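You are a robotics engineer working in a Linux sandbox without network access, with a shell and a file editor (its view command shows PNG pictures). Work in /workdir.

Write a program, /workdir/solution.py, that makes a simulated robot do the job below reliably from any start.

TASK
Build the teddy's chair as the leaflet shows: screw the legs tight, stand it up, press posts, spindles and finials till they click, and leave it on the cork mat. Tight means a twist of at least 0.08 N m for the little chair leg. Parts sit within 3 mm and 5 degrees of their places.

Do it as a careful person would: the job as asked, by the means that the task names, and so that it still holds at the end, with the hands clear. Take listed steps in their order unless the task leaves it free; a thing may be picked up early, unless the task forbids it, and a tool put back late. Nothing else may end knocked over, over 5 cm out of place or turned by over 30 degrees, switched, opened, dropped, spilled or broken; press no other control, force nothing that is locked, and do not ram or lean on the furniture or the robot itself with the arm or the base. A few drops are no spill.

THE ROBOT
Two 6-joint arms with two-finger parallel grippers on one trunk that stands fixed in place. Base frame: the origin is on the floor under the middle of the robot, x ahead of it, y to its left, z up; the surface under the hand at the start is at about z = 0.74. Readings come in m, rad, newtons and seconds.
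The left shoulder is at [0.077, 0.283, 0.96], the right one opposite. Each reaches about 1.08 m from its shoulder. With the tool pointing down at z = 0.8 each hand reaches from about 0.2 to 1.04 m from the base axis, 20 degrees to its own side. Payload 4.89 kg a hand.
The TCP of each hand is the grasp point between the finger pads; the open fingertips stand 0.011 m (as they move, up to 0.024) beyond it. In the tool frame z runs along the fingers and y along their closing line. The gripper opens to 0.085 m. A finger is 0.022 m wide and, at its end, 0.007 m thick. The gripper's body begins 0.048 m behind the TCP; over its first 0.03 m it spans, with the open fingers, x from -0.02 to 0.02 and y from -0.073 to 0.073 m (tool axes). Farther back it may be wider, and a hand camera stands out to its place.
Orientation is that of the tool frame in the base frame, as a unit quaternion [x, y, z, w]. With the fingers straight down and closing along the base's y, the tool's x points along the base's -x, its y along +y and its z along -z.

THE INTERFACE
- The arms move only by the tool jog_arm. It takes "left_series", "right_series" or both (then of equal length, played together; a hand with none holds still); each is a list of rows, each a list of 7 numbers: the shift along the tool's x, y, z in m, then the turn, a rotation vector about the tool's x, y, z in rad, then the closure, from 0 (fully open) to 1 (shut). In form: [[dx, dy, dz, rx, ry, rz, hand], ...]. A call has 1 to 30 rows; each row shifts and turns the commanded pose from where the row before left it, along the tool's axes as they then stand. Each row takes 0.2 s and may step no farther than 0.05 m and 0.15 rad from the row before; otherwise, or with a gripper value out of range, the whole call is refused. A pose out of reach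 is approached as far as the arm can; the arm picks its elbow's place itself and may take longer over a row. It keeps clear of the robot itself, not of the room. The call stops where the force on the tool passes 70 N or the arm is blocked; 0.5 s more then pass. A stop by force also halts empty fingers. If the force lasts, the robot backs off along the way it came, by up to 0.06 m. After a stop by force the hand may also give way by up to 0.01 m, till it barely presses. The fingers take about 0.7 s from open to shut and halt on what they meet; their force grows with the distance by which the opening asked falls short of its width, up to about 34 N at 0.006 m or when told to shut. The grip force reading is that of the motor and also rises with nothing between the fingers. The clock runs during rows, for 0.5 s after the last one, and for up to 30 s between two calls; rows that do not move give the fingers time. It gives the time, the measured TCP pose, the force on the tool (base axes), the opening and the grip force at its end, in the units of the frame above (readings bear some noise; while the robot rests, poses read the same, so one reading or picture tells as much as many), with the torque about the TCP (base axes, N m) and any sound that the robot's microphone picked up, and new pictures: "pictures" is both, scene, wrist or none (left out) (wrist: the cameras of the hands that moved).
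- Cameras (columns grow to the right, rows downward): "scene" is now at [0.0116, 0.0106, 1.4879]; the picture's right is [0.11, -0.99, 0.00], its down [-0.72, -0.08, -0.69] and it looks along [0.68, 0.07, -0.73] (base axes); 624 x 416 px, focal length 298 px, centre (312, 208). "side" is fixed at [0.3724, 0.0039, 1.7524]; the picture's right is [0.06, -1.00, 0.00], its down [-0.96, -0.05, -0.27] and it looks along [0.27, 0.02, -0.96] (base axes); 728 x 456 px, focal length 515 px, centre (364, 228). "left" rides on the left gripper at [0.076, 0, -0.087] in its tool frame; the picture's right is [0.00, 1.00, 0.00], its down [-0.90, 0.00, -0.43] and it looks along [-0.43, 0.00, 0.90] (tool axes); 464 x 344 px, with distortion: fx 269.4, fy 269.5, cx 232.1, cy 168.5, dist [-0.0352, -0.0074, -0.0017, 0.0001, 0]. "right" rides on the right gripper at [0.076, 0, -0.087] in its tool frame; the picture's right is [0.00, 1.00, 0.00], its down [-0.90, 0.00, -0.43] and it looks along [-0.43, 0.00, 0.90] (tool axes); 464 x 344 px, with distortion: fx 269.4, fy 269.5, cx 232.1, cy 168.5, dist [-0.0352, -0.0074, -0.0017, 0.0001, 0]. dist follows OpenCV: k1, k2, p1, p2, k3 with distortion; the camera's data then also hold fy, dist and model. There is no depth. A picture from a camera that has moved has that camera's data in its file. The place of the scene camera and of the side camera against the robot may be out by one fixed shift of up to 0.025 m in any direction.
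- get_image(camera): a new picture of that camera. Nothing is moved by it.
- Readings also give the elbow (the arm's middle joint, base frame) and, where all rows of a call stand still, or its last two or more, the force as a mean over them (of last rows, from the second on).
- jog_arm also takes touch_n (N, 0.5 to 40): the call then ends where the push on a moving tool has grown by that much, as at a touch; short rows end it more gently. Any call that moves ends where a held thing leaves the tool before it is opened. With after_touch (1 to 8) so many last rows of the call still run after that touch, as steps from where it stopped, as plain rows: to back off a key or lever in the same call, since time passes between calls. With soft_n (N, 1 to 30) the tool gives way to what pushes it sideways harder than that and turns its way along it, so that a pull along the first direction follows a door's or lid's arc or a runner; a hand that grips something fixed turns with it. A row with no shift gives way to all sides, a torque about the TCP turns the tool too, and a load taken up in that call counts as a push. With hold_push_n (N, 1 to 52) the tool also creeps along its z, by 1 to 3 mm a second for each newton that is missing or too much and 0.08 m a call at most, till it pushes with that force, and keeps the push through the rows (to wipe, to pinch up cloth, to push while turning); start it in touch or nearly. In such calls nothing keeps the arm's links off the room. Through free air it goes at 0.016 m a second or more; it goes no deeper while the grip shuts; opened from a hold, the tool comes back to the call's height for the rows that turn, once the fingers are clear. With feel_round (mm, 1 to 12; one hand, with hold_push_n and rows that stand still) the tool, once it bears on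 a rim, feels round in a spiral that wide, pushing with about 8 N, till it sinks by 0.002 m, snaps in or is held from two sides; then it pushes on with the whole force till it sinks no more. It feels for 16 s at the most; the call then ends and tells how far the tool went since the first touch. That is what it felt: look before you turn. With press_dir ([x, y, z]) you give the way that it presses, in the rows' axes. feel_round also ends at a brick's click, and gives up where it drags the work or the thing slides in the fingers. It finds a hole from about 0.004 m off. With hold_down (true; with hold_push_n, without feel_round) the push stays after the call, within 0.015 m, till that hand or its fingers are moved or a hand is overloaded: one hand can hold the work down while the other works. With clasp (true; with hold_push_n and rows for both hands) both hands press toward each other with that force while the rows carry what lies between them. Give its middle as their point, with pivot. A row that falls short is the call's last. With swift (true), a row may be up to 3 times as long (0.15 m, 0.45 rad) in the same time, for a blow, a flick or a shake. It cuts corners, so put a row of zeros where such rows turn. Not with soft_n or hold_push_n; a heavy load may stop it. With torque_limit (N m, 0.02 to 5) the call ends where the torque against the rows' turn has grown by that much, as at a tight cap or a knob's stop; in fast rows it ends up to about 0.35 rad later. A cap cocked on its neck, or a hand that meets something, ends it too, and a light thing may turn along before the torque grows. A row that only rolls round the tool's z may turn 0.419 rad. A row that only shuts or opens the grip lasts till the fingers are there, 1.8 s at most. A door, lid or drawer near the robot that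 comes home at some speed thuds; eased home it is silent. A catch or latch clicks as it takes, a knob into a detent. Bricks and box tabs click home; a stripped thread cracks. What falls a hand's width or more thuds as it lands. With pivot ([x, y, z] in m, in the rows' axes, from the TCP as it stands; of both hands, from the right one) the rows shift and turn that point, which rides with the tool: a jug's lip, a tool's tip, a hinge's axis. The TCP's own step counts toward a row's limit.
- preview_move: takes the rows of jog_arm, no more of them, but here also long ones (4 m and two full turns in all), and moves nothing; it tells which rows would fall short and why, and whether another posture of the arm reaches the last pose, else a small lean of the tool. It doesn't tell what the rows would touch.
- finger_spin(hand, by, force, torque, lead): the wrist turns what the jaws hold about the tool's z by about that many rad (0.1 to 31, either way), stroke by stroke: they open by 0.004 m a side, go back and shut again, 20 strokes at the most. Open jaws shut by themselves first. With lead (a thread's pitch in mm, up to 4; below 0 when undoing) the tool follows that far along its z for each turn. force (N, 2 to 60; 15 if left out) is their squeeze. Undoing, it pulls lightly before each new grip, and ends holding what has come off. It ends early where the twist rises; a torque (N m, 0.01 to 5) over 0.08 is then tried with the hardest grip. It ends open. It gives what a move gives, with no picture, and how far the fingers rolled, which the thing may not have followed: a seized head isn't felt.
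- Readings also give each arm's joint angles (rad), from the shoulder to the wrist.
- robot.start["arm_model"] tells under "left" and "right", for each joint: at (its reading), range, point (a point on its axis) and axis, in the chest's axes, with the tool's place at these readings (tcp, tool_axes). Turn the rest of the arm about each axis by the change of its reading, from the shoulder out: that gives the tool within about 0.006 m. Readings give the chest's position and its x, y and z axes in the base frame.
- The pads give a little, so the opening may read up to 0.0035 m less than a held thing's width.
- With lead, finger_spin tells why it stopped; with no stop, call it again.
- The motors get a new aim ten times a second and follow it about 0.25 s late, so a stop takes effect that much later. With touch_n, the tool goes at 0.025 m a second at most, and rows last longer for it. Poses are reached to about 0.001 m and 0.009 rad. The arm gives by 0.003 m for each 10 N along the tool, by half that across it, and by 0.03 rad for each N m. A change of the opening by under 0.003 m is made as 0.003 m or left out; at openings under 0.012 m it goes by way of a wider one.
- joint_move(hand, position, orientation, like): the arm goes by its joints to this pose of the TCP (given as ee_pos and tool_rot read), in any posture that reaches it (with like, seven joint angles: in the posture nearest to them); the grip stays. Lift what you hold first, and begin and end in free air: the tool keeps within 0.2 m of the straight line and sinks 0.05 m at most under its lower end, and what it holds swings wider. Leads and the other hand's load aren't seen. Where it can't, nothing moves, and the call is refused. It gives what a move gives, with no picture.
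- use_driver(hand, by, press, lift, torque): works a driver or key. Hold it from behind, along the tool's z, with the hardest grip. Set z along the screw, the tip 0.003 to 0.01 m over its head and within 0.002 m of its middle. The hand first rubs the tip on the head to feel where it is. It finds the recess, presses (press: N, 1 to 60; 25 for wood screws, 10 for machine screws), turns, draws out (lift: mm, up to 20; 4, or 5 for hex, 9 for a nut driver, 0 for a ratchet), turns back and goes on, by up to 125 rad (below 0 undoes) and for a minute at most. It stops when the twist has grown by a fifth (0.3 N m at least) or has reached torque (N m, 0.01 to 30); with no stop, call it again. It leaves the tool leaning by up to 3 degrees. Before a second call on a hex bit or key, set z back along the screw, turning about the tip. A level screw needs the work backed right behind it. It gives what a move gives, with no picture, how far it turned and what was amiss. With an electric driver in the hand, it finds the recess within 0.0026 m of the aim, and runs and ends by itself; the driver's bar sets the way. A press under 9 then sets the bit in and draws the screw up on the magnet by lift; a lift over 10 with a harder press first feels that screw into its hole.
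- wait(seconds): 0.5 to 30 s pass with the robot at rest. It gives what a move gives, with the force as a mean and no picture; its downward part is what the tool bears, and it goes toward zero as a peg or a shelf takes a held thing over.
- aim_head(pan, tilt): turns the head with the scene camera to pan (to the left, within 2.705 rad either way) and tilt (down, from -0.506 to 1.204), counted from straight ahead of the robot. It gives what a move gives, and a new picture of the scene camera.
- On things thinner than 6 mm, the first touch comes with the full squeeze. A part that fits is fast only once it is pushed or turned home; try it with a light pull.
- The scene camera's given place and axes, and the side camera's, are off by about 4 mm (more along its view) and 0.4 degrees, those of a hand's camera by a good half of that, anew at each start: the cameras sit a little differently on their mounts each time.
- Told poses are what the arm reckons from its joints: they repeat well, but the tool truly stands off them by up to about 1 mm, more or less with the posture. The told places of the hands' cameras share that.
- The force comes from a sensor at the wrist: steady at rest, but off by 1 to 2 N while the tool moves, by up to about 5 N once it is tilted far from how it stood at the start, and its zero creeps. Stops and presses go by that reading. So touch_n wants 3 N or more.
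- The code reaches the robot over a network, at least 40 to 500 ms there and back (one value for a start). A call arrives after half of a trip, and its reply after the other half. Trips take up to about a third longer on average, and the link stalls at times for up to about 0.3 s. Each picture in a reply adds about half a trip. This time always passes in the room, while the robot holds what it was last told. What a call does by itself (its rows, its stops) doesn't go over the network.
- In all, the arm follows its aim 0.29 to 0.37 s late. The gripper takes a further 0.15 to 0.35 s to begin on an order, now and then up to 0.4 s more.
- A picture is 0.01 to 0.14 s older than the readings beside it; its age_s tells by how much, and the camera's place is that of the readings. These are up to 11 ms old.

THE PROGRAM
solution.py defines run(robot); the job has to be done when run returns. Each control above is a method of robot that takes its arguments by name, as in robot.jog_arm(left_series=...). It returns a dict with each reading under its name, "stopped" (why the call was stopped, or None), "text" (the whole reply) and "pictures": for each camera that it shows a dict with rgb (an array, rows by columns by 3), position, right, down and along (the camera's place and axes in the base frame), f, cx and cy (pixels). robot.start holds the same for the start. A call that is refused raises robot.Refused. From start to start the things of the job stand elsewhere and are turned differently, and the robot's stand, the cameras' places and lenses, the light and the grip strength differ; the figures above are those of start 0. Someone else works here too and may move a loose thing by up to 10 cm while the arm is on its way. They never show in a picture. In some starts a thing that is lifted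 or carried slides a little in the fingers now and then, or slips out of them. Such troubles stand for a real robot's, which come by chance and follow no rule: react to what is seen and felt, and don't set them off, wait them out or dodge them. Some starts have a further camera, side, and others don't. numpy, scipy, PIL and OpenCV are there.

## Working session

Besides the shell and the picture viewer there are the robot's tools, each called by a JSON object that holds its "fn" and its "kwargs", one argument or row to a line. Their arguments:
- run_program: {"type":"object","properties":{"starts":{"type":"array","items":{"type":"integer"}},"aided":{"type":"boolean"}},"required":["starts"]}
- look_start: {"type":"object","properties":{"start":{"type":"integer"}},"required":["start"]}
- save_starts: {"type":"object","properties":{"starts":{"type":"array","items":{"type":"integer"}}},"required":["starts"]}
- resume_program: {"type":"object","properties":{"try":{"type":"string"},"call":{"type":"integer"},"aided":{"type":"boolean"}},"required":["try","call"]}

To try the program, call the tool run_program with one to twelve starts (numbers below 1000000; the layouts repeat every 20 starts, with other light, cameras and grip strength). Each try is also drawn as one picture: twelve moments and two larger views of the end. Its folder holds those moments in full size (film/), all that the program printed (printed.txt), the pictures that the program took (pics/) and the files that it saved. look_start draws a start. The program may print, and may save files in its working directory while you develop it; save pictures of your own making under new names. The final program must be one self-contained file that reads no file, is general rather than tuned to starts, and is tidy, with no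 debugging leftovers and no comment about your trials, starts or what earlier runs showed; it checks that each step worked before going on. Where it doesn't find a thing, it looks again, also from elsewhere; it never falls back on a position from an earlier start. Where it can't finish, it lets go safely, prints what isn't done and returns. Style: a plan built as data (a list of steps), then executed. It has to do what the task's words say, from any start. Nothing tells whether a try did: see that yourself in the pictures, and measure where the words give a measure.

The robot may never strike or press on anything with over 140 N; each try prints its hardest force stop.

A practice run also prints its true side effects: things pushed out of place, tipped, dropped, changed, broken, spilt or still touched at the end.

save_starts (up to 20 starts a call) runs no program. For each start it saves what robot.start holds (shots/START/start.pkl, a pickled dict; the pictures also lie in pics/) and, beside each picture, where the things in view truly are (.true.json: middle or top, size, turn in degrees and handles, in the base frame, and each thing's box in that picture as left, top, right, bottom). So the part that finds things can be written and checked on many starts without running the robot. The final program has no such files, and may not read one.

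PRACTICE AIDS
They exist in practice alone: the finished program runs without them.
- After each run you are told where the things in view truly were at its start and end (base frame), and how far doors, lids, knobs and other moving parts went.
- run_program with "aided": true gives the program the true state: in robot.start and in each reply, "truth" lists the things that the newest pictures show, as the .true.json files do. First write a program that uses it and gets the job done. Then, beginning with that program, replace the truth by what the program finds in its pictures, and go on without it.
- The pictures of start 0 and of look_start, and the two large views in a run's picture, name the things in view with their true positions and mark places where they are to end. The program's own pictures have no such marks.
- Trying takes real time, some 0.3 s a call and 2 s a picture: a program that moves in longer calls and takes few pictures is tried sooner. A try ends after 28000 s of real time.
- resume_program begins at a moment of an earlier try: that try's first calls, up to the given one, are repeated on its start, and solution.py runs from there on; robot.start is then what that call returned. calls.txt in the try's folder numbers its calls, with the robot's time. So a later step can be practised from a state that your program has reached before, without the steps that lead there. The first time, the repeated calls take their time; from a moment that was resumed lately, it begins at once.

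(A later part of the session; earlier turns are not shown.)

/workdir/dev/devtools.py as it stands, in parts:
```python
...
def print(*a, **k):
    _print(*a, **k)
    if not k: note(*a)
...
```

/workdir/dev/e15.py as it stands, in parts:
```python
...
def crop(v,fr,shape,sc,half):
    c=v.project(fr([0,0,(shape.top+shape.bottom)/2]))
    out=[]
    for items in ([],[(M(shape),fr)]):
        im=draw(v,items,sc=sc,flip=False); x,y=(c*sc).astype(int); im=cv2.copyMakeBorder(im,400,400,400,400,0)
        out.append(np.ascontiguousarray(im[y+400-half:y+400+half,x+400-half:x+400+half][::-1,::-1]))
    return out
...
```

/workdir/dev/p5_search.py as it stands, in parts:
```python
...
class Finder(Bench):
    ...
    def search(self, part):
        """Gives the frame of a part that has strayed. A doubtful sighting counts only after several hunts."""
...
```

```bash
cd /workdir && python3 - <<'P'
from PIL import Image, ImageDraw
import glob
names=['314','327','346','365','424','500','537','555']
ims=[Image.open(f'runs/053_start58/pics/{n}_right.png').convert('RGB') for n in names]
w,h=ims[0].size
M=Image.new('RGB',(4*w,2*h))
for k,(n,i) in enumerate(zip(names,ims)):
    ImageDraw.Draw(i).text((5,5),n,fill=(255,255,0)); M.paste(i,(k%4*w,k//4*h))
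M.save('tmp/s58.png')
fs=[sorted(glob.glob(f'runs/053_start{s}/film/11_*'))[0] for s in range(57,69)]
ims=[Image.open(f).convert('RGB') for f in fs]
print(ims[0].size)
W,H=ims[0].size
box=(int(W*.27),int(H*.12),int(W*.73),int(H*.62))
cw,ch=440,int(440*(box[3]-box[1])/(box[2]-box[0]))
M=Image.new('RGB',(4*cw,3*ch))
for k,i in enumerate(ims):
    i=i.crop(box).resize((cw,ch),Image.LANCZOS); ImageDraw.Draw(i).text((5,5),str(57+k),fill=(255,255,0)); M.paste(i,(k%4*cw,k//4*ch))
M.save('tmp/ends053.png')
P
```

```text
(640, 400)
```

View /workdir/tmp/s58.png

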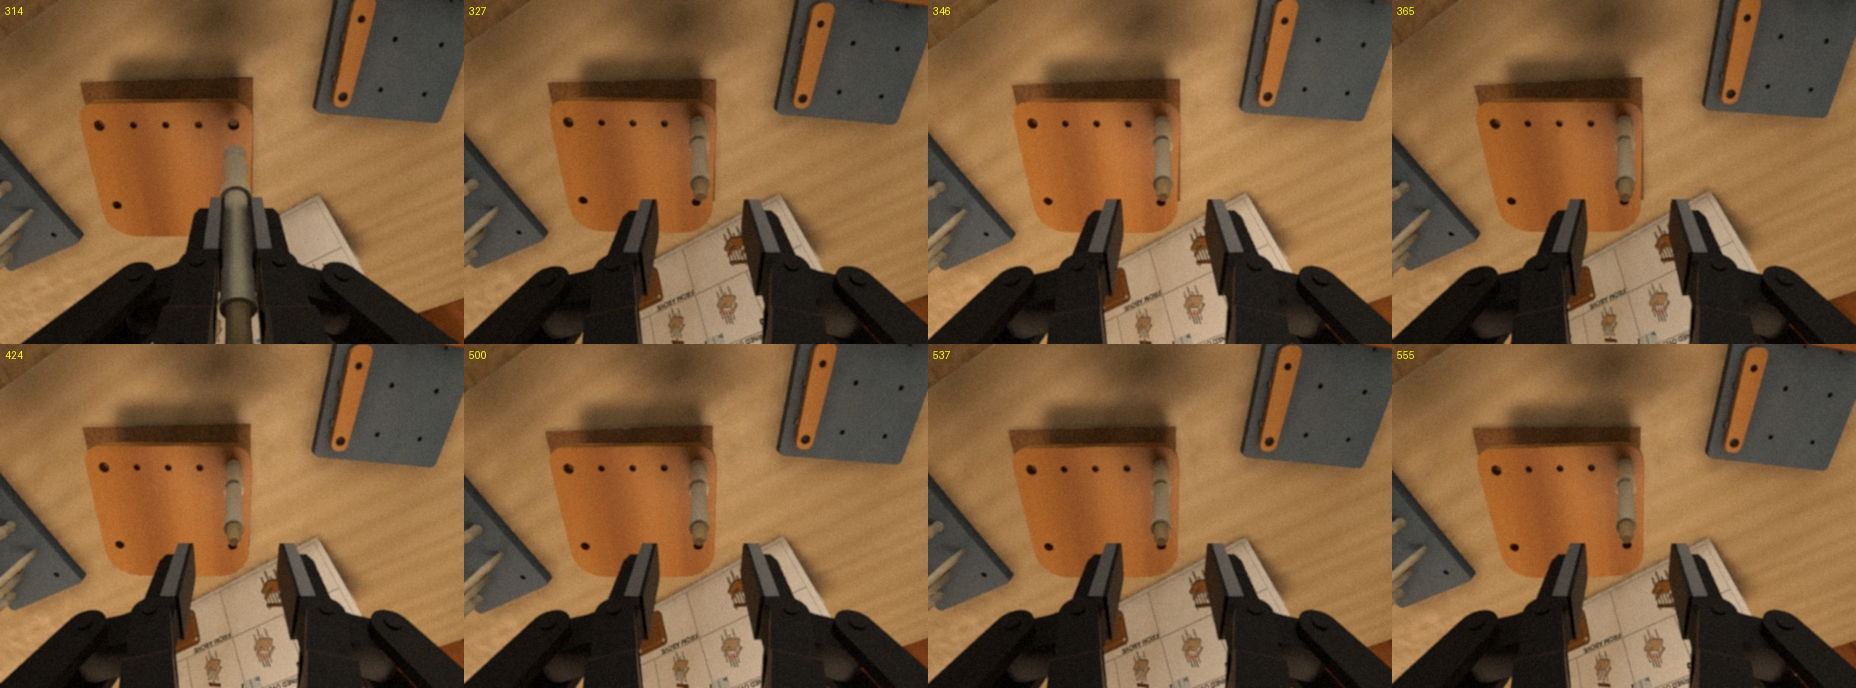

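View /workdir/tmp/ends053.png

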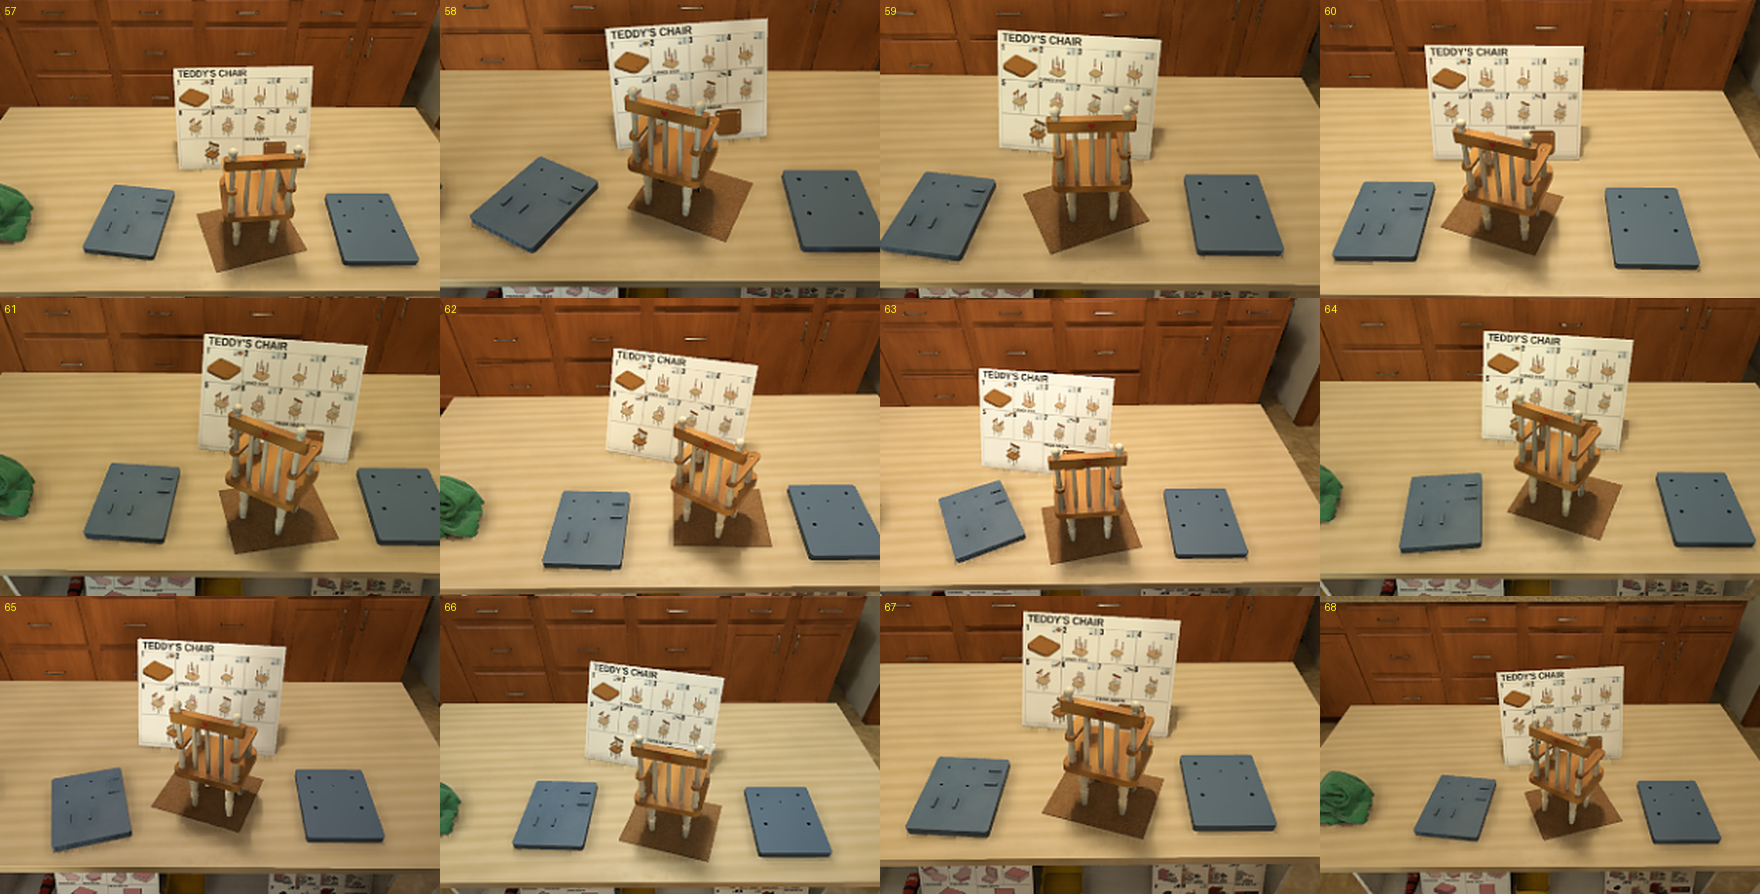

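```bash
cd /workdir && ls runs/053_start66/pics | grep png | tail -32 | tr '\n' ' ' && python3 - <<'P'
from PIL import Image, ImageDraw
import glob
def last(s,side,k=1): return sorted(glob.glob(f'runs/053_start{s}/pics/*_{side}.png'))[-k]
items=[]
for s in (66,63):
    f=sorted(glob.glob(f'runs/053_start{s}/film/11_*'))[0]
    i=Image.open(f).convert('RGB'); items.append((f'{s} scene',i.crop((250,110,410,230)).resize((560,420),Image.LANCZOS)))
    for side,k in (('left',1),('right',1)):
        items.append((f'{s} {side}',Image.open(last(s,side,k)).convert('RGB').resize((560,420),Image.LANCZOS)))
M=Image.new('RGB',(3*560,2*420))
for k,(n,i) in enumerate(items):
    ImageDraw.Draw(i).text((5,5),n,fill=(255,255,0)); M.paste(i,(k%3*560,k//3*420))
M.save('tmp/r66.png')
P
```

```text
523_right.png 525_right.png 528_right.png 531_right.png 538_right.png 541_left.png 543_left.png 545_left.png 548_left.png 550_left.png 552_left.png 555_right.png 557_right.png 559_right.png 561_right.png 563_right.png 565_right.png 568_right.png 571_right.png 590_right.png 593_right.png 609_right.png 612_right.png 624_right.png 643_left.png 649_left.png 660_left.png 666_left.png 679_left.png 691_left.png 694_right.png 696_right.png 
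```

View /workdir/tmp/r66.png

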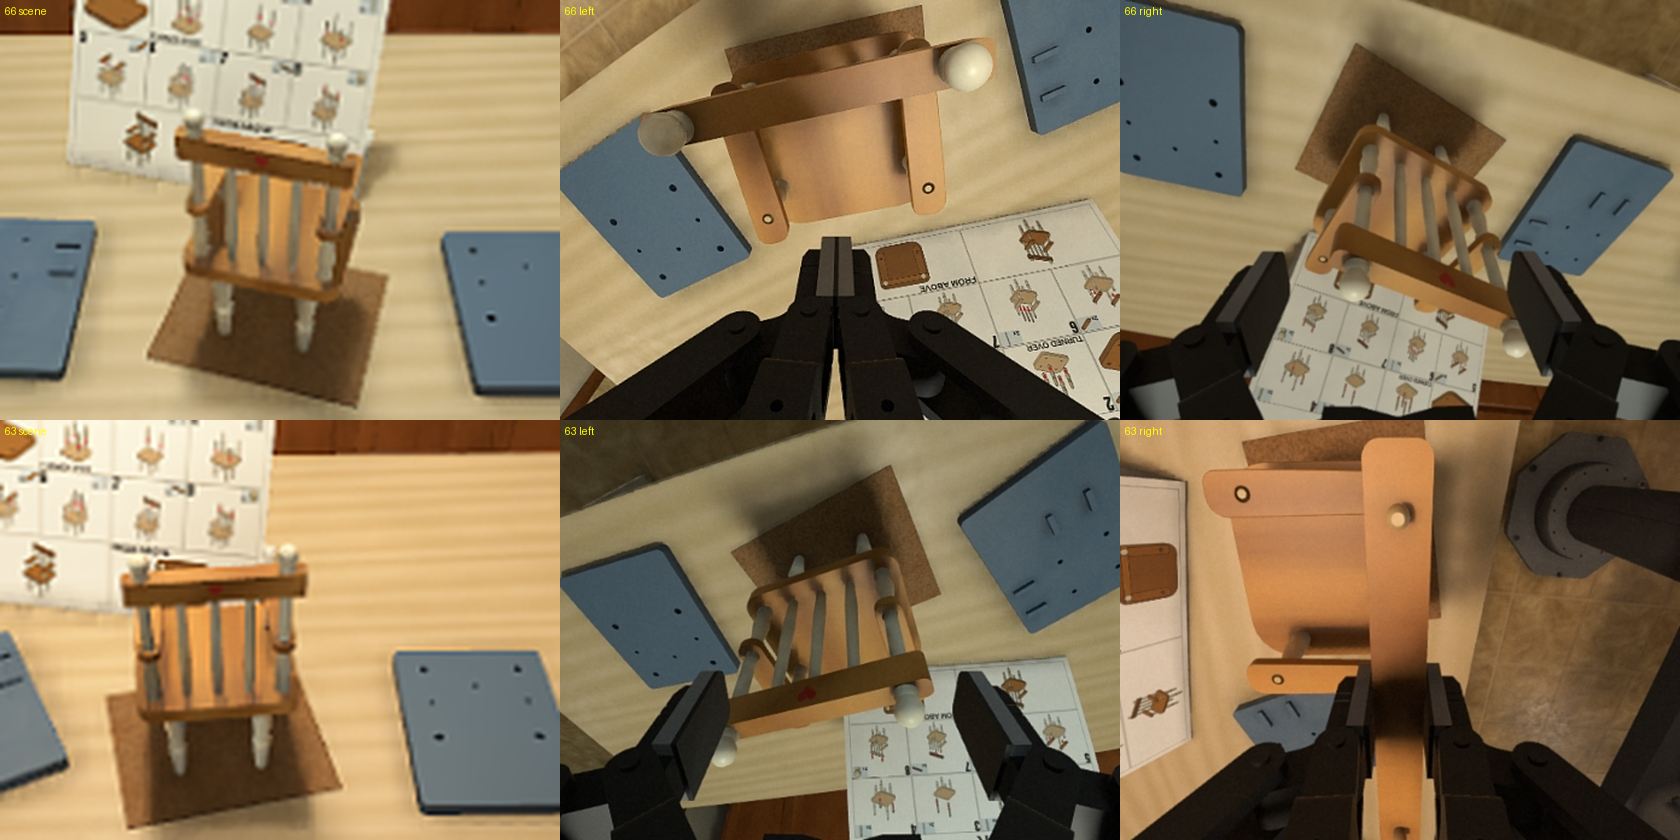

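```bash
cd /workdir && sed -n 120,220p dev/devtools.py
```

```text
        self.slide(UP * DEV["slide"], 0.01); log("INJECT slide", DEV["slide"])
        _grip(self, 0); return next(p for p in DEV["job"].parts if not p.fitted).kind.width
    return _grip(self, opening)
def _sliding_hold(self, part, frame, grip):
    _hold(self, part, frame.raised(DEV.get("slide", 0)), grip)
Handler.pick, Arm.grip, Arm.take_hold = _sliding_pick, _sliding_grip, _sliding_hold
def _fields(o, skip): return {k: _plain(v) for k, v in vars(o).items() if k not in skip}
def _state():
    j = DEV["job"]
    return {"job": _fields(j, ("body", "left", "right", "arms", "parts")), "left": _fields(j.left, ("body",)), "right": _fields(j.right, ("body",)),
            "parts": [_fields(p, ("kind", "slot", "home", "tray")) for p in j.parts]}
def _load(job, state):
    DEV["job"] = job
    for o, d in [(job, state["job"]), (job.left, state["left"]), (job.right, state["right"]), *zip(job.parts, state["parts"])]:
        for k, v in d.items(): setattr(o, k, _back(v))
def checkpoint(index):
    open(f"state_{DEV['calls']:04d}.txt", "w").write(repr((DEV["calls"], index, _state())))
def restore(job):
    DEV["job"] = job
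    if "setup" in DEV: DEV["setup"](job)
    if STATE is None: return 0
    DEV["calls"], index, state = STATE
    _load(job, state)
    if job.standing and job.place is None: job.place = job.seat
    return index
Frame.__repr__ = lambda self: f"{np.round(self.origin / MM, 1)} mm, yaw {self.yaw:.2f}, tilt {self.tilt:.2f}"
def run(robot):
    job = Job(robot)
    plan = make_plan(job)
    start = restore(job)
    for index, step in enumerate(plan):
        if index < start: continue
        DEV["index"] = index
        log("STEP", index, step.name)
        if not carry_out(job, step):
            carry_out(job, Step("let go", job.stand_down, ()), troubled=True)
            print("Not done:", "; ".join(step.name for step in plan[index:]))
            return
        checkpoint(index + 1)
        if index >= DEV.get("last", 99): return
    print("The chair is built and stands on the mat.")
```

```bash
cd /workdir && cat > solution.py <<'P'
import numpy as np
def run(robot):
    def show(tag, r):
        print(tag, np.round(np.array(r["right_ee_pos"])*1000,1), np.round(r["right_tool_rot"],4), "F", r["right_force"], "T", r["right_ft_torque"], "w", r["right_gripper_width"], r["stopped"] if "stopped" in r else "", [l for l in r.get("text","").split("\n") if "heard" in l or "push" in l.lower()])
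        t = robot.get_image(camera="scene").get("truth", [])
        print("     ", [(x["name"].split()[-1], x.get("centre", x.get("top")), x.get("tilt")) for x in t if abs(x.get("centre", x.get("top"))[1]+0.03)<0.12 and x["name"].split()[-1] in ("post","seat","mat")])
    show("start", robot.start)
    for f in (25, 33, 42, 52):
        show(f, robot.jog_arm(right_series=[[0,0,0,0,0,0,1.0]]*6, hold_push_n=f))
    show("52 long", robot.jog_arm(right_series=[[0,0,0,0,0,0,1.0]]*20, hold_push_n=52))
    show("up", robot.jog_arm(right_series=[[0,0,-0.005,0,0,0,1.0]]*6))
P
```

```text
(no output)
```

{"fn": "resume_program", "kwargs": {
  "try": "053_start58",
  "call": 286,
  "aided": true
}}

```text
start 58: the program ran to its end; ended at 687 s after 13 calls; force stops 0; side effects: wc post0 is still touched; picture: runs/054_start58/film.png
truly, at the start (base frame, m): cork mat top [0.766, -0.062, 0.744], turned -115.0 degrees; little chair seat middle [0.766, -0.062, 0.753], turned 65.0 degrees; armrest middle [0.748, 0.217, 0.773], turned -120.0 degrees; armrest middle [0.715, 0.339, 0.773], turned -30.0 degrees; top rail middle [0.63, -0.405, 0.777], turned -90.0 degrees; little chair leg middle [0.845, 0.303, 0.818], turned -120.0 degrees; little chair leg middle [0.812, 0.247, 0.818], turned -120.0 degrees; little chair leg middle [0.789, 0.336, 0.818], turned -120.0 degrees; little chair leg middle [0.756, 0.28, 0.818], turned -120.0 degrees; back post middle [0.81, -0.345, 0.824], turned -90.0 degrees; back post middle [0.81, -0.465, 0.824], turned -90.0 degrees; short arm post middle [0.695, -0.345, 0.789], turned -90.0 degrees; short arm post middle [0.695, -0.465, 0.789], turned -90.0 degrees; back spindle middle [0.753, -0.345, 0.821],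 turned -90.0 degrees; back spindle middle [0.78, -0.405, 0.821], turned -90.0 degrees; back spindle middle [0.753, -0.465, 0.821], turned -90.0 degrees
truly, at the end (base frame, m): cork mat top [0.766, -0.065, 0.744], turned -115.0 degrees; little chair seat middle [0.757, -0.028, 0.878], turned 64.0 degrees; armrest middle [0.748, 0.217, 0.773], turned -120.0 degrees; armrest middle [0.715, 0.339, 0.773], turned -30.0 degrees; top rail middle [0.63, -0.405, 0.777], turned -90.0 degrees; little chair leg middle [0.741, 0.034, 0.811], turned -125.0 degrees; little chair leg middle [0.774, -0.09, 0.811], turned -126.0 degrees; little chair leg middle [0.698, -0.052, 0.811], turned -124.0 degrees; little chair leg middle [0.816, -0.004, 0.811], turned -123.0 degrees; back post middle [0.735, 0.058, 0.951], turned -116.0 degrees; back post middle [0.81, -0.465, 0.824], turned -90.0 degrees; short arm post middle [0.695, -0.345, 0.789], turned -90.0 degrees; short arm post middle [0.695, -0.465, 0.789], turned -90.0 degrees; back spindle middle [0.753, -0.345, 0.821], turned -90.0 degrees; back spindle middle [0.78, -0.405, 0.821], turned -90.0 degrees; back spindle middle [0.753, -0.465, 0.821], turned -90.0 degrees
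start [ 733.9   58.4 1051.1] [ 0.229  0.973 -0.003 -0.001] F [-0.7, 0.0, 2.0] T [-0.04, -0.1, 0.0] w 0.0 stopped in row 9 (right hand): the force on the tool changed by as much as was asked; the commanded pose now lies on the row's line, as far along as the tool got []
      [('mat', [0.766, -0.063, 0.744], None), ('seat', [0.757, -0.027, 0.878], 0), ('post', [0.734, 0.058, 0.952], 0)]
25 [ 733.9   59.4 1048.9] [0.229 0.973 0.002 0.005] F [-0.7, 0.6, 24.7] T [0.02, -0.06, -0.02] w 0.0 None []
      [('mat', [0.766, -0.063, 0.744], None), ('seat', [0.755, -0.02, 0.882], 3), ('post', [0.733, 0.062, 0.95], 3)]
33 [ 733.6   59.2 1048.8] [0.229 0.973 0.004 0.007] F [-0.7, 0.8, 32.3] T [0.1, -0.01, 0.01] w 0.0 None []
      [('mat', [0.766, -0.063, 0.744], None), ('seat', [0.755, -0.02, 0.882], 3), ('post', [0.733, 0.063, 0.95], 3)]
42 [ 733.7   59.8 1048.6] [0.229 0.973 0.007 0.01 ] F [-1.5, 1.8, 42.4] T [0.1, -0.13, 0.0] w 0.0 None []
      [('mat', [0.766, -0.063, 0.744], None), ('seat', [0.755, -0.019, 0.882], 4), ('post', [0.733, 0.063, 0.95], 3)]
52 [ 733.4   60.1 1048. ] [0.229 0.973 0.009 0.011] F [-1.3, 3.1, 51.1] T [0.06, -0.07, 0.01] w 0.0 None []
      [('mat', [0.766, -0.064, 0.744], None), ('seat', [0.755, -0.017, 0.883], 4), ('post', [0.733, 0.064, 0.949], 3)]
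52 long [ 733.1   60.2 1047.5] [0.229 0.973 0.01  0.01 ] F [-1.3, 3.0, 51.2] T [0.16, -0.09, 0.01] w 0.0 None []
      [('mat', [0.766, -0.064, 0.744], None), ('seat', [0.754, -0.015, 0.884], 6), ('post', [0.733, 0.066, 0.949], 4)]
up [ 733.7   58.2 1049.5] [0.228 0.974 0.    0.001] F [-0.4, -0.8, 3.5] T [-0.02, -0.07, 0.02] w 0.0 None ['heard: snap']
      [('mat', [0.766, -0.065, 0.744], None), ('seat', [0.757, -0.028, 0.878], 0), ('post', [0.735, 0.058, 0.951], 0)]
```

```bash
cd /workdir && cp solution.py tmp/probe58.py && cp tmp/clean_053.py solution.py && md5sum solution.py
```

```text
1e735c29d4f092d66e75d5fbe53ea831  solution.py
```

```bash
cd /workdir && grep -l "did not click" runs/*/printed.txt; grep -n "log(\|trace(" dev/p7_fitting.py; ls runs/04[0-8]*/log.txt | wc -l; grep -h -i "press\|push" runs/04[0-8]*/log.txt runs/03*/log.txt | grep -v STEP | head -30
```

```text
runs/026_start33/printed.txt
runs/048_start51/printed.txt
runs/053_start58/printed.txt
22:            log("collar", fit.share, (fit.frame.origin - frame.origin) / MM)
28:            log("held", round(fit.share, 2), fit.shares, arm.held.origin / MM, (view.tool @ arm.held).local(fit.frame.origin) / MM, fit.frame.angle_to(frame))
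67:        log("touch", touched, (arm.tool.origin - self.tool_at_home(part).origin) / MM)
70:            log("felt", (arm.tool.origin - self.tool_at_home(part).origin) / MM)
89:            log("gauge", slide / MM)
124:            log("turned", round(part.turned, 2), (arm.tool.origin - home.origin) / MM, arm.reading("ft_torque"), stopped)
167:            log("push", force, arm.tool.origin / MM, arm.reading("force"))
192:        log("peg", round(fit.share, 2), post.local(fit.frame.origin) / MM)
202:                trace("step", post.local(arm.tool(hole)) / MM)
203:            log("thread", post.local(arm.tool(hole)) / MM, blocked)
209:            log("down", post.local(arm.tool(hole)) / MM, arm.reading("force")[2] - free)
16
#385 t=880.6 push 8 [648.7 -10.3 968.7] [-1.4  0.   9.6]
press in part 5 (back post): the seat is not seen well enough
press in part 5 (back post): the seat is not seen well enough
press in part 5 (back post): the seat is not seen well enough
press in part 5 (back post): the seat is not seen well enough
press in part 5 (back post): the seat is not seen well enough
press in part 5 (back post): the seat is not seen well enough
press in part 5 (back post): the seat is not seen well enough
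press in part 5 (back post): the seat is not seen well enough
press in part 5 (back post): the seat is not seen well enough
press in part 5 (back post): the seat is not seen well enough
press in part 5 (back post): the seat is not seen well enough
press in part 5 (back post): the seat is not seen well enough
press in part 5 (back post): the seat is not seen well enough
press in part 5 (back post): the seat is not seen well enough
press in part 5 (back post): the seat is not seen well enough
Not done: press in part 5 (back post); press in part 6 (back post); press in part 7 (short post); press in part 8 (short post); put on part 9 (armrest); put on part 10 (armrest); press in part 11 (spindle); press in part 12 (spindle); press in part 13 (spindle); put on part 14 (top rail); press in part 15 (finial); press in part 16 (finial); look the chair over
#265 t=686.3 push 13 [604.6 215.8 978.3] [-0.5  0.3 12.4]
press in part 6 (back post): the back post did not go in
#316 t=799.1 push 13 [ 604.1   39.  1011.7] [-0.7 -0.1 12.3]
#317 t=801.3 push 21 [ 604.6   38.6 1010. ] [-1.3 -1.8 20.8]
#334 t=840.9 push 13 [738.  129.9 928.8] [-0.4  0.5 14. ]
#335 t=843.1 push 21 [737.9 129.7 927.8] [ 1.4 -0.2 20.9]
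#259 t=618.2 push 13 [678.8  77.2 984.9] [-0.7 -0.4 12.9]
#260 t=620.2 push 21 [678.9  77.1 984.1] [-1.5  0.8 20.3]
press in part 6 (back post): DEV drop
#344 t=835.9 push 13 [691.3 -54.5 985.1] [ 0.3 -0.7 12.9]
#345 t=838.1 push 21 [691.  -54.8 983.9] [ 0.4 -1.2 21.1]
#363 t=880.5 push 13 [772.   86.6 929.6] [-0.8 -1.1 12.2]
#364 t=882.6 push 21 [772.1  86.7 928.8] [-1.4 -0.9 21.2]
```

```bash
cd /workdir && cat runs/026_start33/printed.txt runs/048_start51/printed.txt; python3 - <<'P'
import glob,re,collections
C=collections.defaultdict(collections.Counter); odd=[]
for f in sorted(glob.glob('runs/0[2-5]*/log.txt')):
    cur=None; seq=[]
    def flush():
        if cur and seq:
            C[cur][tuple(s[0] for s in seq)]+=1
            if len(seq)>2: odd.append((f,cur,seq))
    for l in open(f):
        m=re.search(r'STEP \d+ (.*)',l)
        if m:
            flush(); k=re.search(r'press in part \d+ \((.*)\)',m.group(1)); cur=k and k.group(1); seq=[]
        m=re.search(r' push (\d+) \[(.*?)\]',l)
        if m: seq.append((int(m.group(1)),float(m.group(2).split()[2])))
    flush()
for k,v in C.items(): print(k,dict(v))
for o in odd[:40]: print(o)
P
```

```text
press in part 7 (short post): the short post did not go in
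press in part 8 (short post): the short post did not go in
press in part 12 (spindle): the spindle did not click
The chair is built and stands on the mat.
press in part 6 (back post): the back post did not click
press in part 7 (short post): DEV drop
press in part 7 (short post): the short post is not to be found
press in part 7 (short post): the short post is not to be found
press in part 7 (short post): the short post is not to be found
press in part 7 (short post): the short post is not to be found
press in part 13 (spindle): DEV drop
press in part 15 (finial): DEV drop
The chair is built and stands on the mat.
back post {(13,): 33, (13, 21): 42, (13, 21, 25, 33, 42, 52, 25): 1}
short post {(13, 21): 40, (13,): 26, (13, 21, 25): 3, (25,): 1}
spindle {(13, 21): 28, (13, 21, 25): 13, (13,): 43, (13, 21, 25, 33, 42, 52, 25): 1, (25,): 1}
finial {(13,): 21, (13, 21): 32}
('runs/022_start14/log.txt', 'short post', [(13, 930.0), (21, 929.6), (25, 979.6)])
('runs/022_start7/log.txt', 'short post', [(13, 930.1), (21, 929.8), (25, 980.1)])
('runs/022_start7/log.txt', 'spindle', [(13, 980.1), (21, 976.4), (25, 1043.6)])
('runs/022_start7/log.txt', 'spindle', [(13, 979.5), (21, 975.6), (25, 1043.6)])
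('runs/023_start22/log.txt', 'spindle', [(13, 979.5), (21, 972.9), (25, 1043.5)])
('runs/023_start22/log.txt', 'spindle', [(13, 978.0), (21, 972.5), (25, 1043.4)])
('runs/023_start23/log.txt', 'spindle', [(13, 980.2), (21, 975.3), (25, 1044.5)])
('runs/023_start28/log.txt', 'spindle', [(13, 979.1), (21, 973.0), (25, 1043.7)])
('runs/023_start30/log.txt', 'short post', [(13, 930.8), (21, 930.6), (25, 979.8)])
('runs/026_start33/log.txt', 'spindle', [(13, 979.3), (21, 979.1), (25, 1042.8), (33, 1042.7), (42, 1042.4), (52, 1041.9), (25, 1043.2)])
('runs/026_start36/log.txt', 'spindle', [(13, 980.4), (21, 979.9), (25, 1042.9)])
('runs/026_start41/log.txt', 'spindle', [(13, 980.9), (21, 977.0), (25, 1044.4)])
('runs/026_start44/log.txt', 'spindle', [(13, 980.1), (21, 973.1), (25, 1043.3)])
('runs/048_start33/log.txt', 'spindle', [(13, 979.7), (21, 979.3), (25, 1043.3)])
('runs/048_start41/log.txt', 'spindle', [(13, 979.7), (21, 976.1), (25, 1044.3)])
('runs/048_start48/log.txt', 'spindle', [(13, 980.1), (21, 973.8), (25, 1043.0)])
('runs/048_start51/log.txt', 'back post', [(13, 985.8), (21, 985.1), (25, 1049.4), (33, 1049.4), (42, 1049.1), (52, 1048.9), (25, 1049.4)])
('runs/048_start51/log.txt', 'spindle', [(13, 981.8), (21, 974.2), (25, 1043.6)])
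```

```bash
cd /workdir && grep -n " push " runs/048_start48/log.txt runs/048_start51/log.txt runs/026_start33/log.txt | grep -B2 "push 25" ; cat > solution.py <<'P'
import numpy as np
def run(robot):
    def show(tag, r):
        print(tag, np.round(np.array(r["right_ee_pos"])*1000,1), np.round(r["right_tool_rot"],4), "F", r["right_force"], "T", r["right_ft_torque"], "w", r["right_gripper_width"], [l for l in r.get("text","").split("\n") if "heard" in l])
        t = robot.get_image(camera="scene").get("truth", [])
        at = np.array(r["right_ee_pos"][:2])
        print("     ", [(x["name"].split()[-1], x["centre"], x.get("tilt")) for x in t if "centre" in x and x["centre"][2] > 0.86 and ("seat" in x["name"] or np.linalg.norm(np.array(x["centre"][:2])-at) < 0.015)])
    show("start", robot.start)
    for f in (28, 35, 42, 50):
        show(f, robot.jog_arm(right_series=[[0,0,0,0,0,0,1.0]]*6, hold_push_n=f))
P
```

```text
runs/048_start48/log.txt:260:#643 t=1432.8 push 13 [703.8 -14.8 980.1] [-0.5  0.5 12.4]
runs/048_start48/log.txt:261:#644 t=1434.8 push 21 [704.2 -14.5 973.8] [-0.1  0.9 15.4]
runs/048_start48/log.txt:264:#655 t=1449.5 push 25 [ 704.3  -14.1 1043. ] [-0.9  0.9 25.2]
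--
runs/048_start51/log.txt:110:#284 t=664.8 push 13 [583.2 -48.3 985.8] [-1.7 -1.3 13.8]
runs/048_start51/log.txt:111:#285 t=666.8 push 21 [583.8 -48.6 985.1] [-1.1 -0.4 21.2]
runs/048_start51/log.txt:113:#296 t=683.1 push 25 [ 584.5  -48.3 1049.4] [-1.1 -0.4 24.8]
--
runs/048_start51/log.txt:115:#298 t=687.2 push 42 [ 584.9  -47.5 1049.1] [-2.4 -1.3 42.2]
runs/048_start51/log.txt:116:#299 t=689.3 push 52 [ 584.7  -47.9 1048.9] [-2.9 -1.2 52.3]
runs/048_start51/log.txt:122:#315 t=713.1 push 25 [ 584.4  -49.3 1049.4] [-1.8 -0.2 25.2]
--
runs/048_start51/log.txt:337:#775 t=1953.8 push 13 [605.2  15.  981.8] [-2.   0.5 13.5]
runs/048_start51/log.txt:338:#776 t=1955.9 push 21 [605.2  15.1 974.2] [-1.5  0.1 14.1]
runs/048_start51/log.txt:341:#787 t=1972.8 push 25 [ 605.2   16.1 1043.6] [-2.6 -0.4 26.2]
--
runs/026_start33/log.txt:176:#453 t=1107.2 push 13 [682.9  -1.8 979.3] [-1.4 -1.3 13.8]
runs/026_start33/log.txt:177:#454 t=1109.2 push 21 [682.6  -1.5 979.1] [-0.8 -0.8 21. ]
runs/026_start33/log.txt:179:#467 t=1128.3 push 25 [ 683.6   -0.7 1042.8] [-0.5 -0.8 22.5]
--
runs/026_start33/log.txt:181:#469 t=1132.5 push 42 [ 683.6   -0.7 1042.4] [-1.1 -0.6 42. ]
runs/026_start33/log.txt:182:#470 t=1134.5 push 52 [ 683.1   -1.2 1041.9] [-1.3 -0.9 51.2]
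runs/026_start33/log.txt:187:#488 t=1161.9 push 25 [ 680.7   -1.1 1043.2] [-0.6 -1.9 23.9]
```

{"fn": "resume_program", "kwargs": {
  "try": "053_start58",
  "call": 276,
  "aided": true
}}

```text
start 58: the program ran to its end; ended at 664 s after 9 calls; force stops 0; side effects: wc post0 is still touched; picture: runs/055_start58/film.png
truly, at the start (base frame, m): cork mat top [0.766, -0.062, 0.744], turned -115.0 degrees; little chair seat middle [0.766, -0.062, 0.753], turned 65.0 degrees; armrest middle [0.748, 0.217, 0.773], turned -120.0 degrees; armrest middle [0.715, 0.339, 0.773], turned -30.0 degrees; top rail middle [0.63, -0.405, 0.777], turned -90.0 degrees; little chair leg middle [0.845, 0.303, 0.818], turned -120.0 degrees; little chair leg middle [0.812, 0.247, 0.818], turned -120.0 degrees; little chair leg middle [0.789, 0.336, 0.818], turned -120.0 degrees; little chair leg middle [0.756, 0.28, 0.818], turned -120.0 degrees; back post middle [0.81, -0.345, 0.824], turned -90.0 degrees; back post middle [0.81, -0.465, 0.824], turned -90.0 degrees; short arm post middle [0.695, -0.345, 0.789], turned -90.0 degrees; short arm post middle [0.695, -0.465, 0.789], turned -90.0 degrees; back spindle middle [0.753, -0.345, 0.821], turned -90.0 degrees; back spindle middle [0.78, -0.405, 0.821], turned -90.0 degrees; back spindle middle [0.753, -0.465, 0.821], turned -90.0 degrees
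truly, at the end (base frame, m): cork mat top [0.767, -0.063, 0.744], turned -115.0 degrees; little chair seat middle [0.757, -0.027, 0.879], turned 63.0 degrees; armrest middle [0.748, 0.217, 0.773], turned -120.0 degrees; armrest middle [0.715, 0.339, 0.773], turned -30.0 degrees; top rail middle [0.63, -0.405, 0.777], turned -90.0 degrees; little chair leg middle [0.741, 0.034, 0.811], turned -126.0 degrees; little chair leg middle [0.773, -0.089, 0.812], turned -127.0 degrees; little chair leg middle [0.698, -0.051, 0.811], turned -125.0 degrees; little chair leg middle [0.816, -0.004, 0.812], turned -124.0 degrees; back post middle [0.734, 0.059, 0.95], turned -116.0 degrees; back post middle [0.81, -0.465, 0.824], turned -90.0 degrees; short arm post middle [0.695, -0.345, 0.789], turned -90.0 degrees; short arm post middle [0.695, -0.465, 0.789], turned -90.0 degrees; back spindle middle [0.753, -0.345, 0.821], turned -90.0 degrees; back spindle middle [0.78, -0.405, 0.821], turned -90.0 degrees; back spindle middle [0.753, -0.465, 0.821], turned -90.0 degrees
start [733.8  58.5 984.5] [0.225 0.974 0.002 0.002] F [-0.7, 0.9, 20.4] T [0.04, -0.01, 0.0] w 0.0116 []
      [('seat', [0.757, -0.026, 0.879], 1), ('post', [0.735, 0.059, 0.951], 0)]
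28 [734.   58.4 977.5] [0.225 0.974 0.    0.003] F [-1.4, 0.8, 27.2] T [-0.22, 0.11, -0.01] w 0.0116 ['heard: snap']
      [('seat', [0.757, -0.027, 0.878], 0), ('post', [0.735, 0.058, 0.95], 0)]
35 [734.   58.6 977.3] [0.226 0.974 0.    0.004] F [-1.5, 0.6, 34.3] T [-0.21, 0.15, 0.0] w 0.0116 []
      [('seat', [0.757, -0.027, 0.878], 0), ('post', [0.735, 0.058, 0.95], 0)]
42 [733.8  58.8 977. ] [0.226 0.974 0.    0.005] F [-1.9, 0.9, 41.5] T [-0.32, 0.11, 0.0] w 0.0116 []
      [('seat', [0.757, -0.027, 0.878], 1), ('post', [0.734, 0.059, 0.95], 0)]
50 [733.7  59.  976.7] [ 0.226  0.974 -0.001  0.007] F [-1.6, 1.5, 49.9] T [-0.41, 0.23, -0.01] w 0.0116 []
      [('seat', [0.757, -0.027, 0.879], 1), ('post', [0.734, 0.059, 0.95], 1)]
```

```bash
cd /workdir && cp solution.py tmp/probe58b.py && cp tmp/clean_053.py solution.py
```

```text
(no output)
```

```bash
cd /workdir && cat > tmp/sheet.py <<'P'
import sys,glob,os
from PIL import Image, ImageDraw
run,lo,hi,out=sys.argv[1],int(sys.argv[2]),int(sys.argv[3]),sys.argv[4]
side=sys.argv[5] if sys.argv[5:] else ''
fs=[f for f in sorted(glob.glob(f'runs/{run}/pics/*{side}.png'),key=lambda f:int(os.path.basename(f).split('_')[0])) if lo<=int(os.path.basename(f).split('_')[0])<=hi]
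w,h=348,258; c=5
M=Image.new('RGB',(c*w,(len(fs)+c-1)//c*h))
for k,f in enumerate(fs):
    i=Image.open(f).convert('RGB').resize((w,h),Image.LANCZOS); ImageDraw.Draw(i).text((5,5),os.path.basename(f),fill=(255,255,0)); M.paste(i,(k%c*w,k//c*h))
M.save(out); print(len(fs))
P
for s in 63 64 66; do ls runs/053_start$s/pics | grep png | tail -48 | sed 's/.png//' | tr '\n' ' '; echo; echo; done; python3 tmp/sheet.py 053_start66 505 630 tmp/a.png right
```

```text
039_left 042_left 044_left 053_left 094_left 105_left 146_left 153_left 190_left 196_left 208_left 245_left 247_left 251_right 275_right 277_right 279_right 282_right 289_right 302_right 308_right 322_right 329_right 343_right 350_right 364_left 376_left 381_left 409_left 417_left 423_left 452_right 458_right 473_right 480_right 495_right 503_right 515_right 531_right 539_right 551_right 563_left 569_left 585_left 593_left 605_left 607_left 609_left 

519_right 530_right 552_right 555_right 566_right 570_left 572_left 574_left 576_left 578_left 580_left 583_right 585_right 587_right 589_right 591_right 593_right 596_right 599_right 605_right 608_left 610_left 612_left 614_left 616_left 618_left 622_right 624_right 626_right 628_right 630_right 632_right 634_right 637_right 653_right 656_right 671_right 674_right 689_right 692_right 703_right 716_left 723_left 734_left 740_left 751_left 754_right 756_right 

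463_right 469_right 482_right 494_right 496_right 498_right 501_left 503_left 505_left 508_left 510_left 512_left 515_right 517_right 519_right 521_right 523_right 525_right 528_right 531_right 538_right 541_left 543_left 545_left 548_left 550_left 552_left 555_right 557_right 559_right 561_right 563_right 565_right 568_right 571_right 590_right 593_right 609_right 612_right 624_right 643_left 649_left 660_left 666_left 679_left 691_left 694_right 696_right 

22
```

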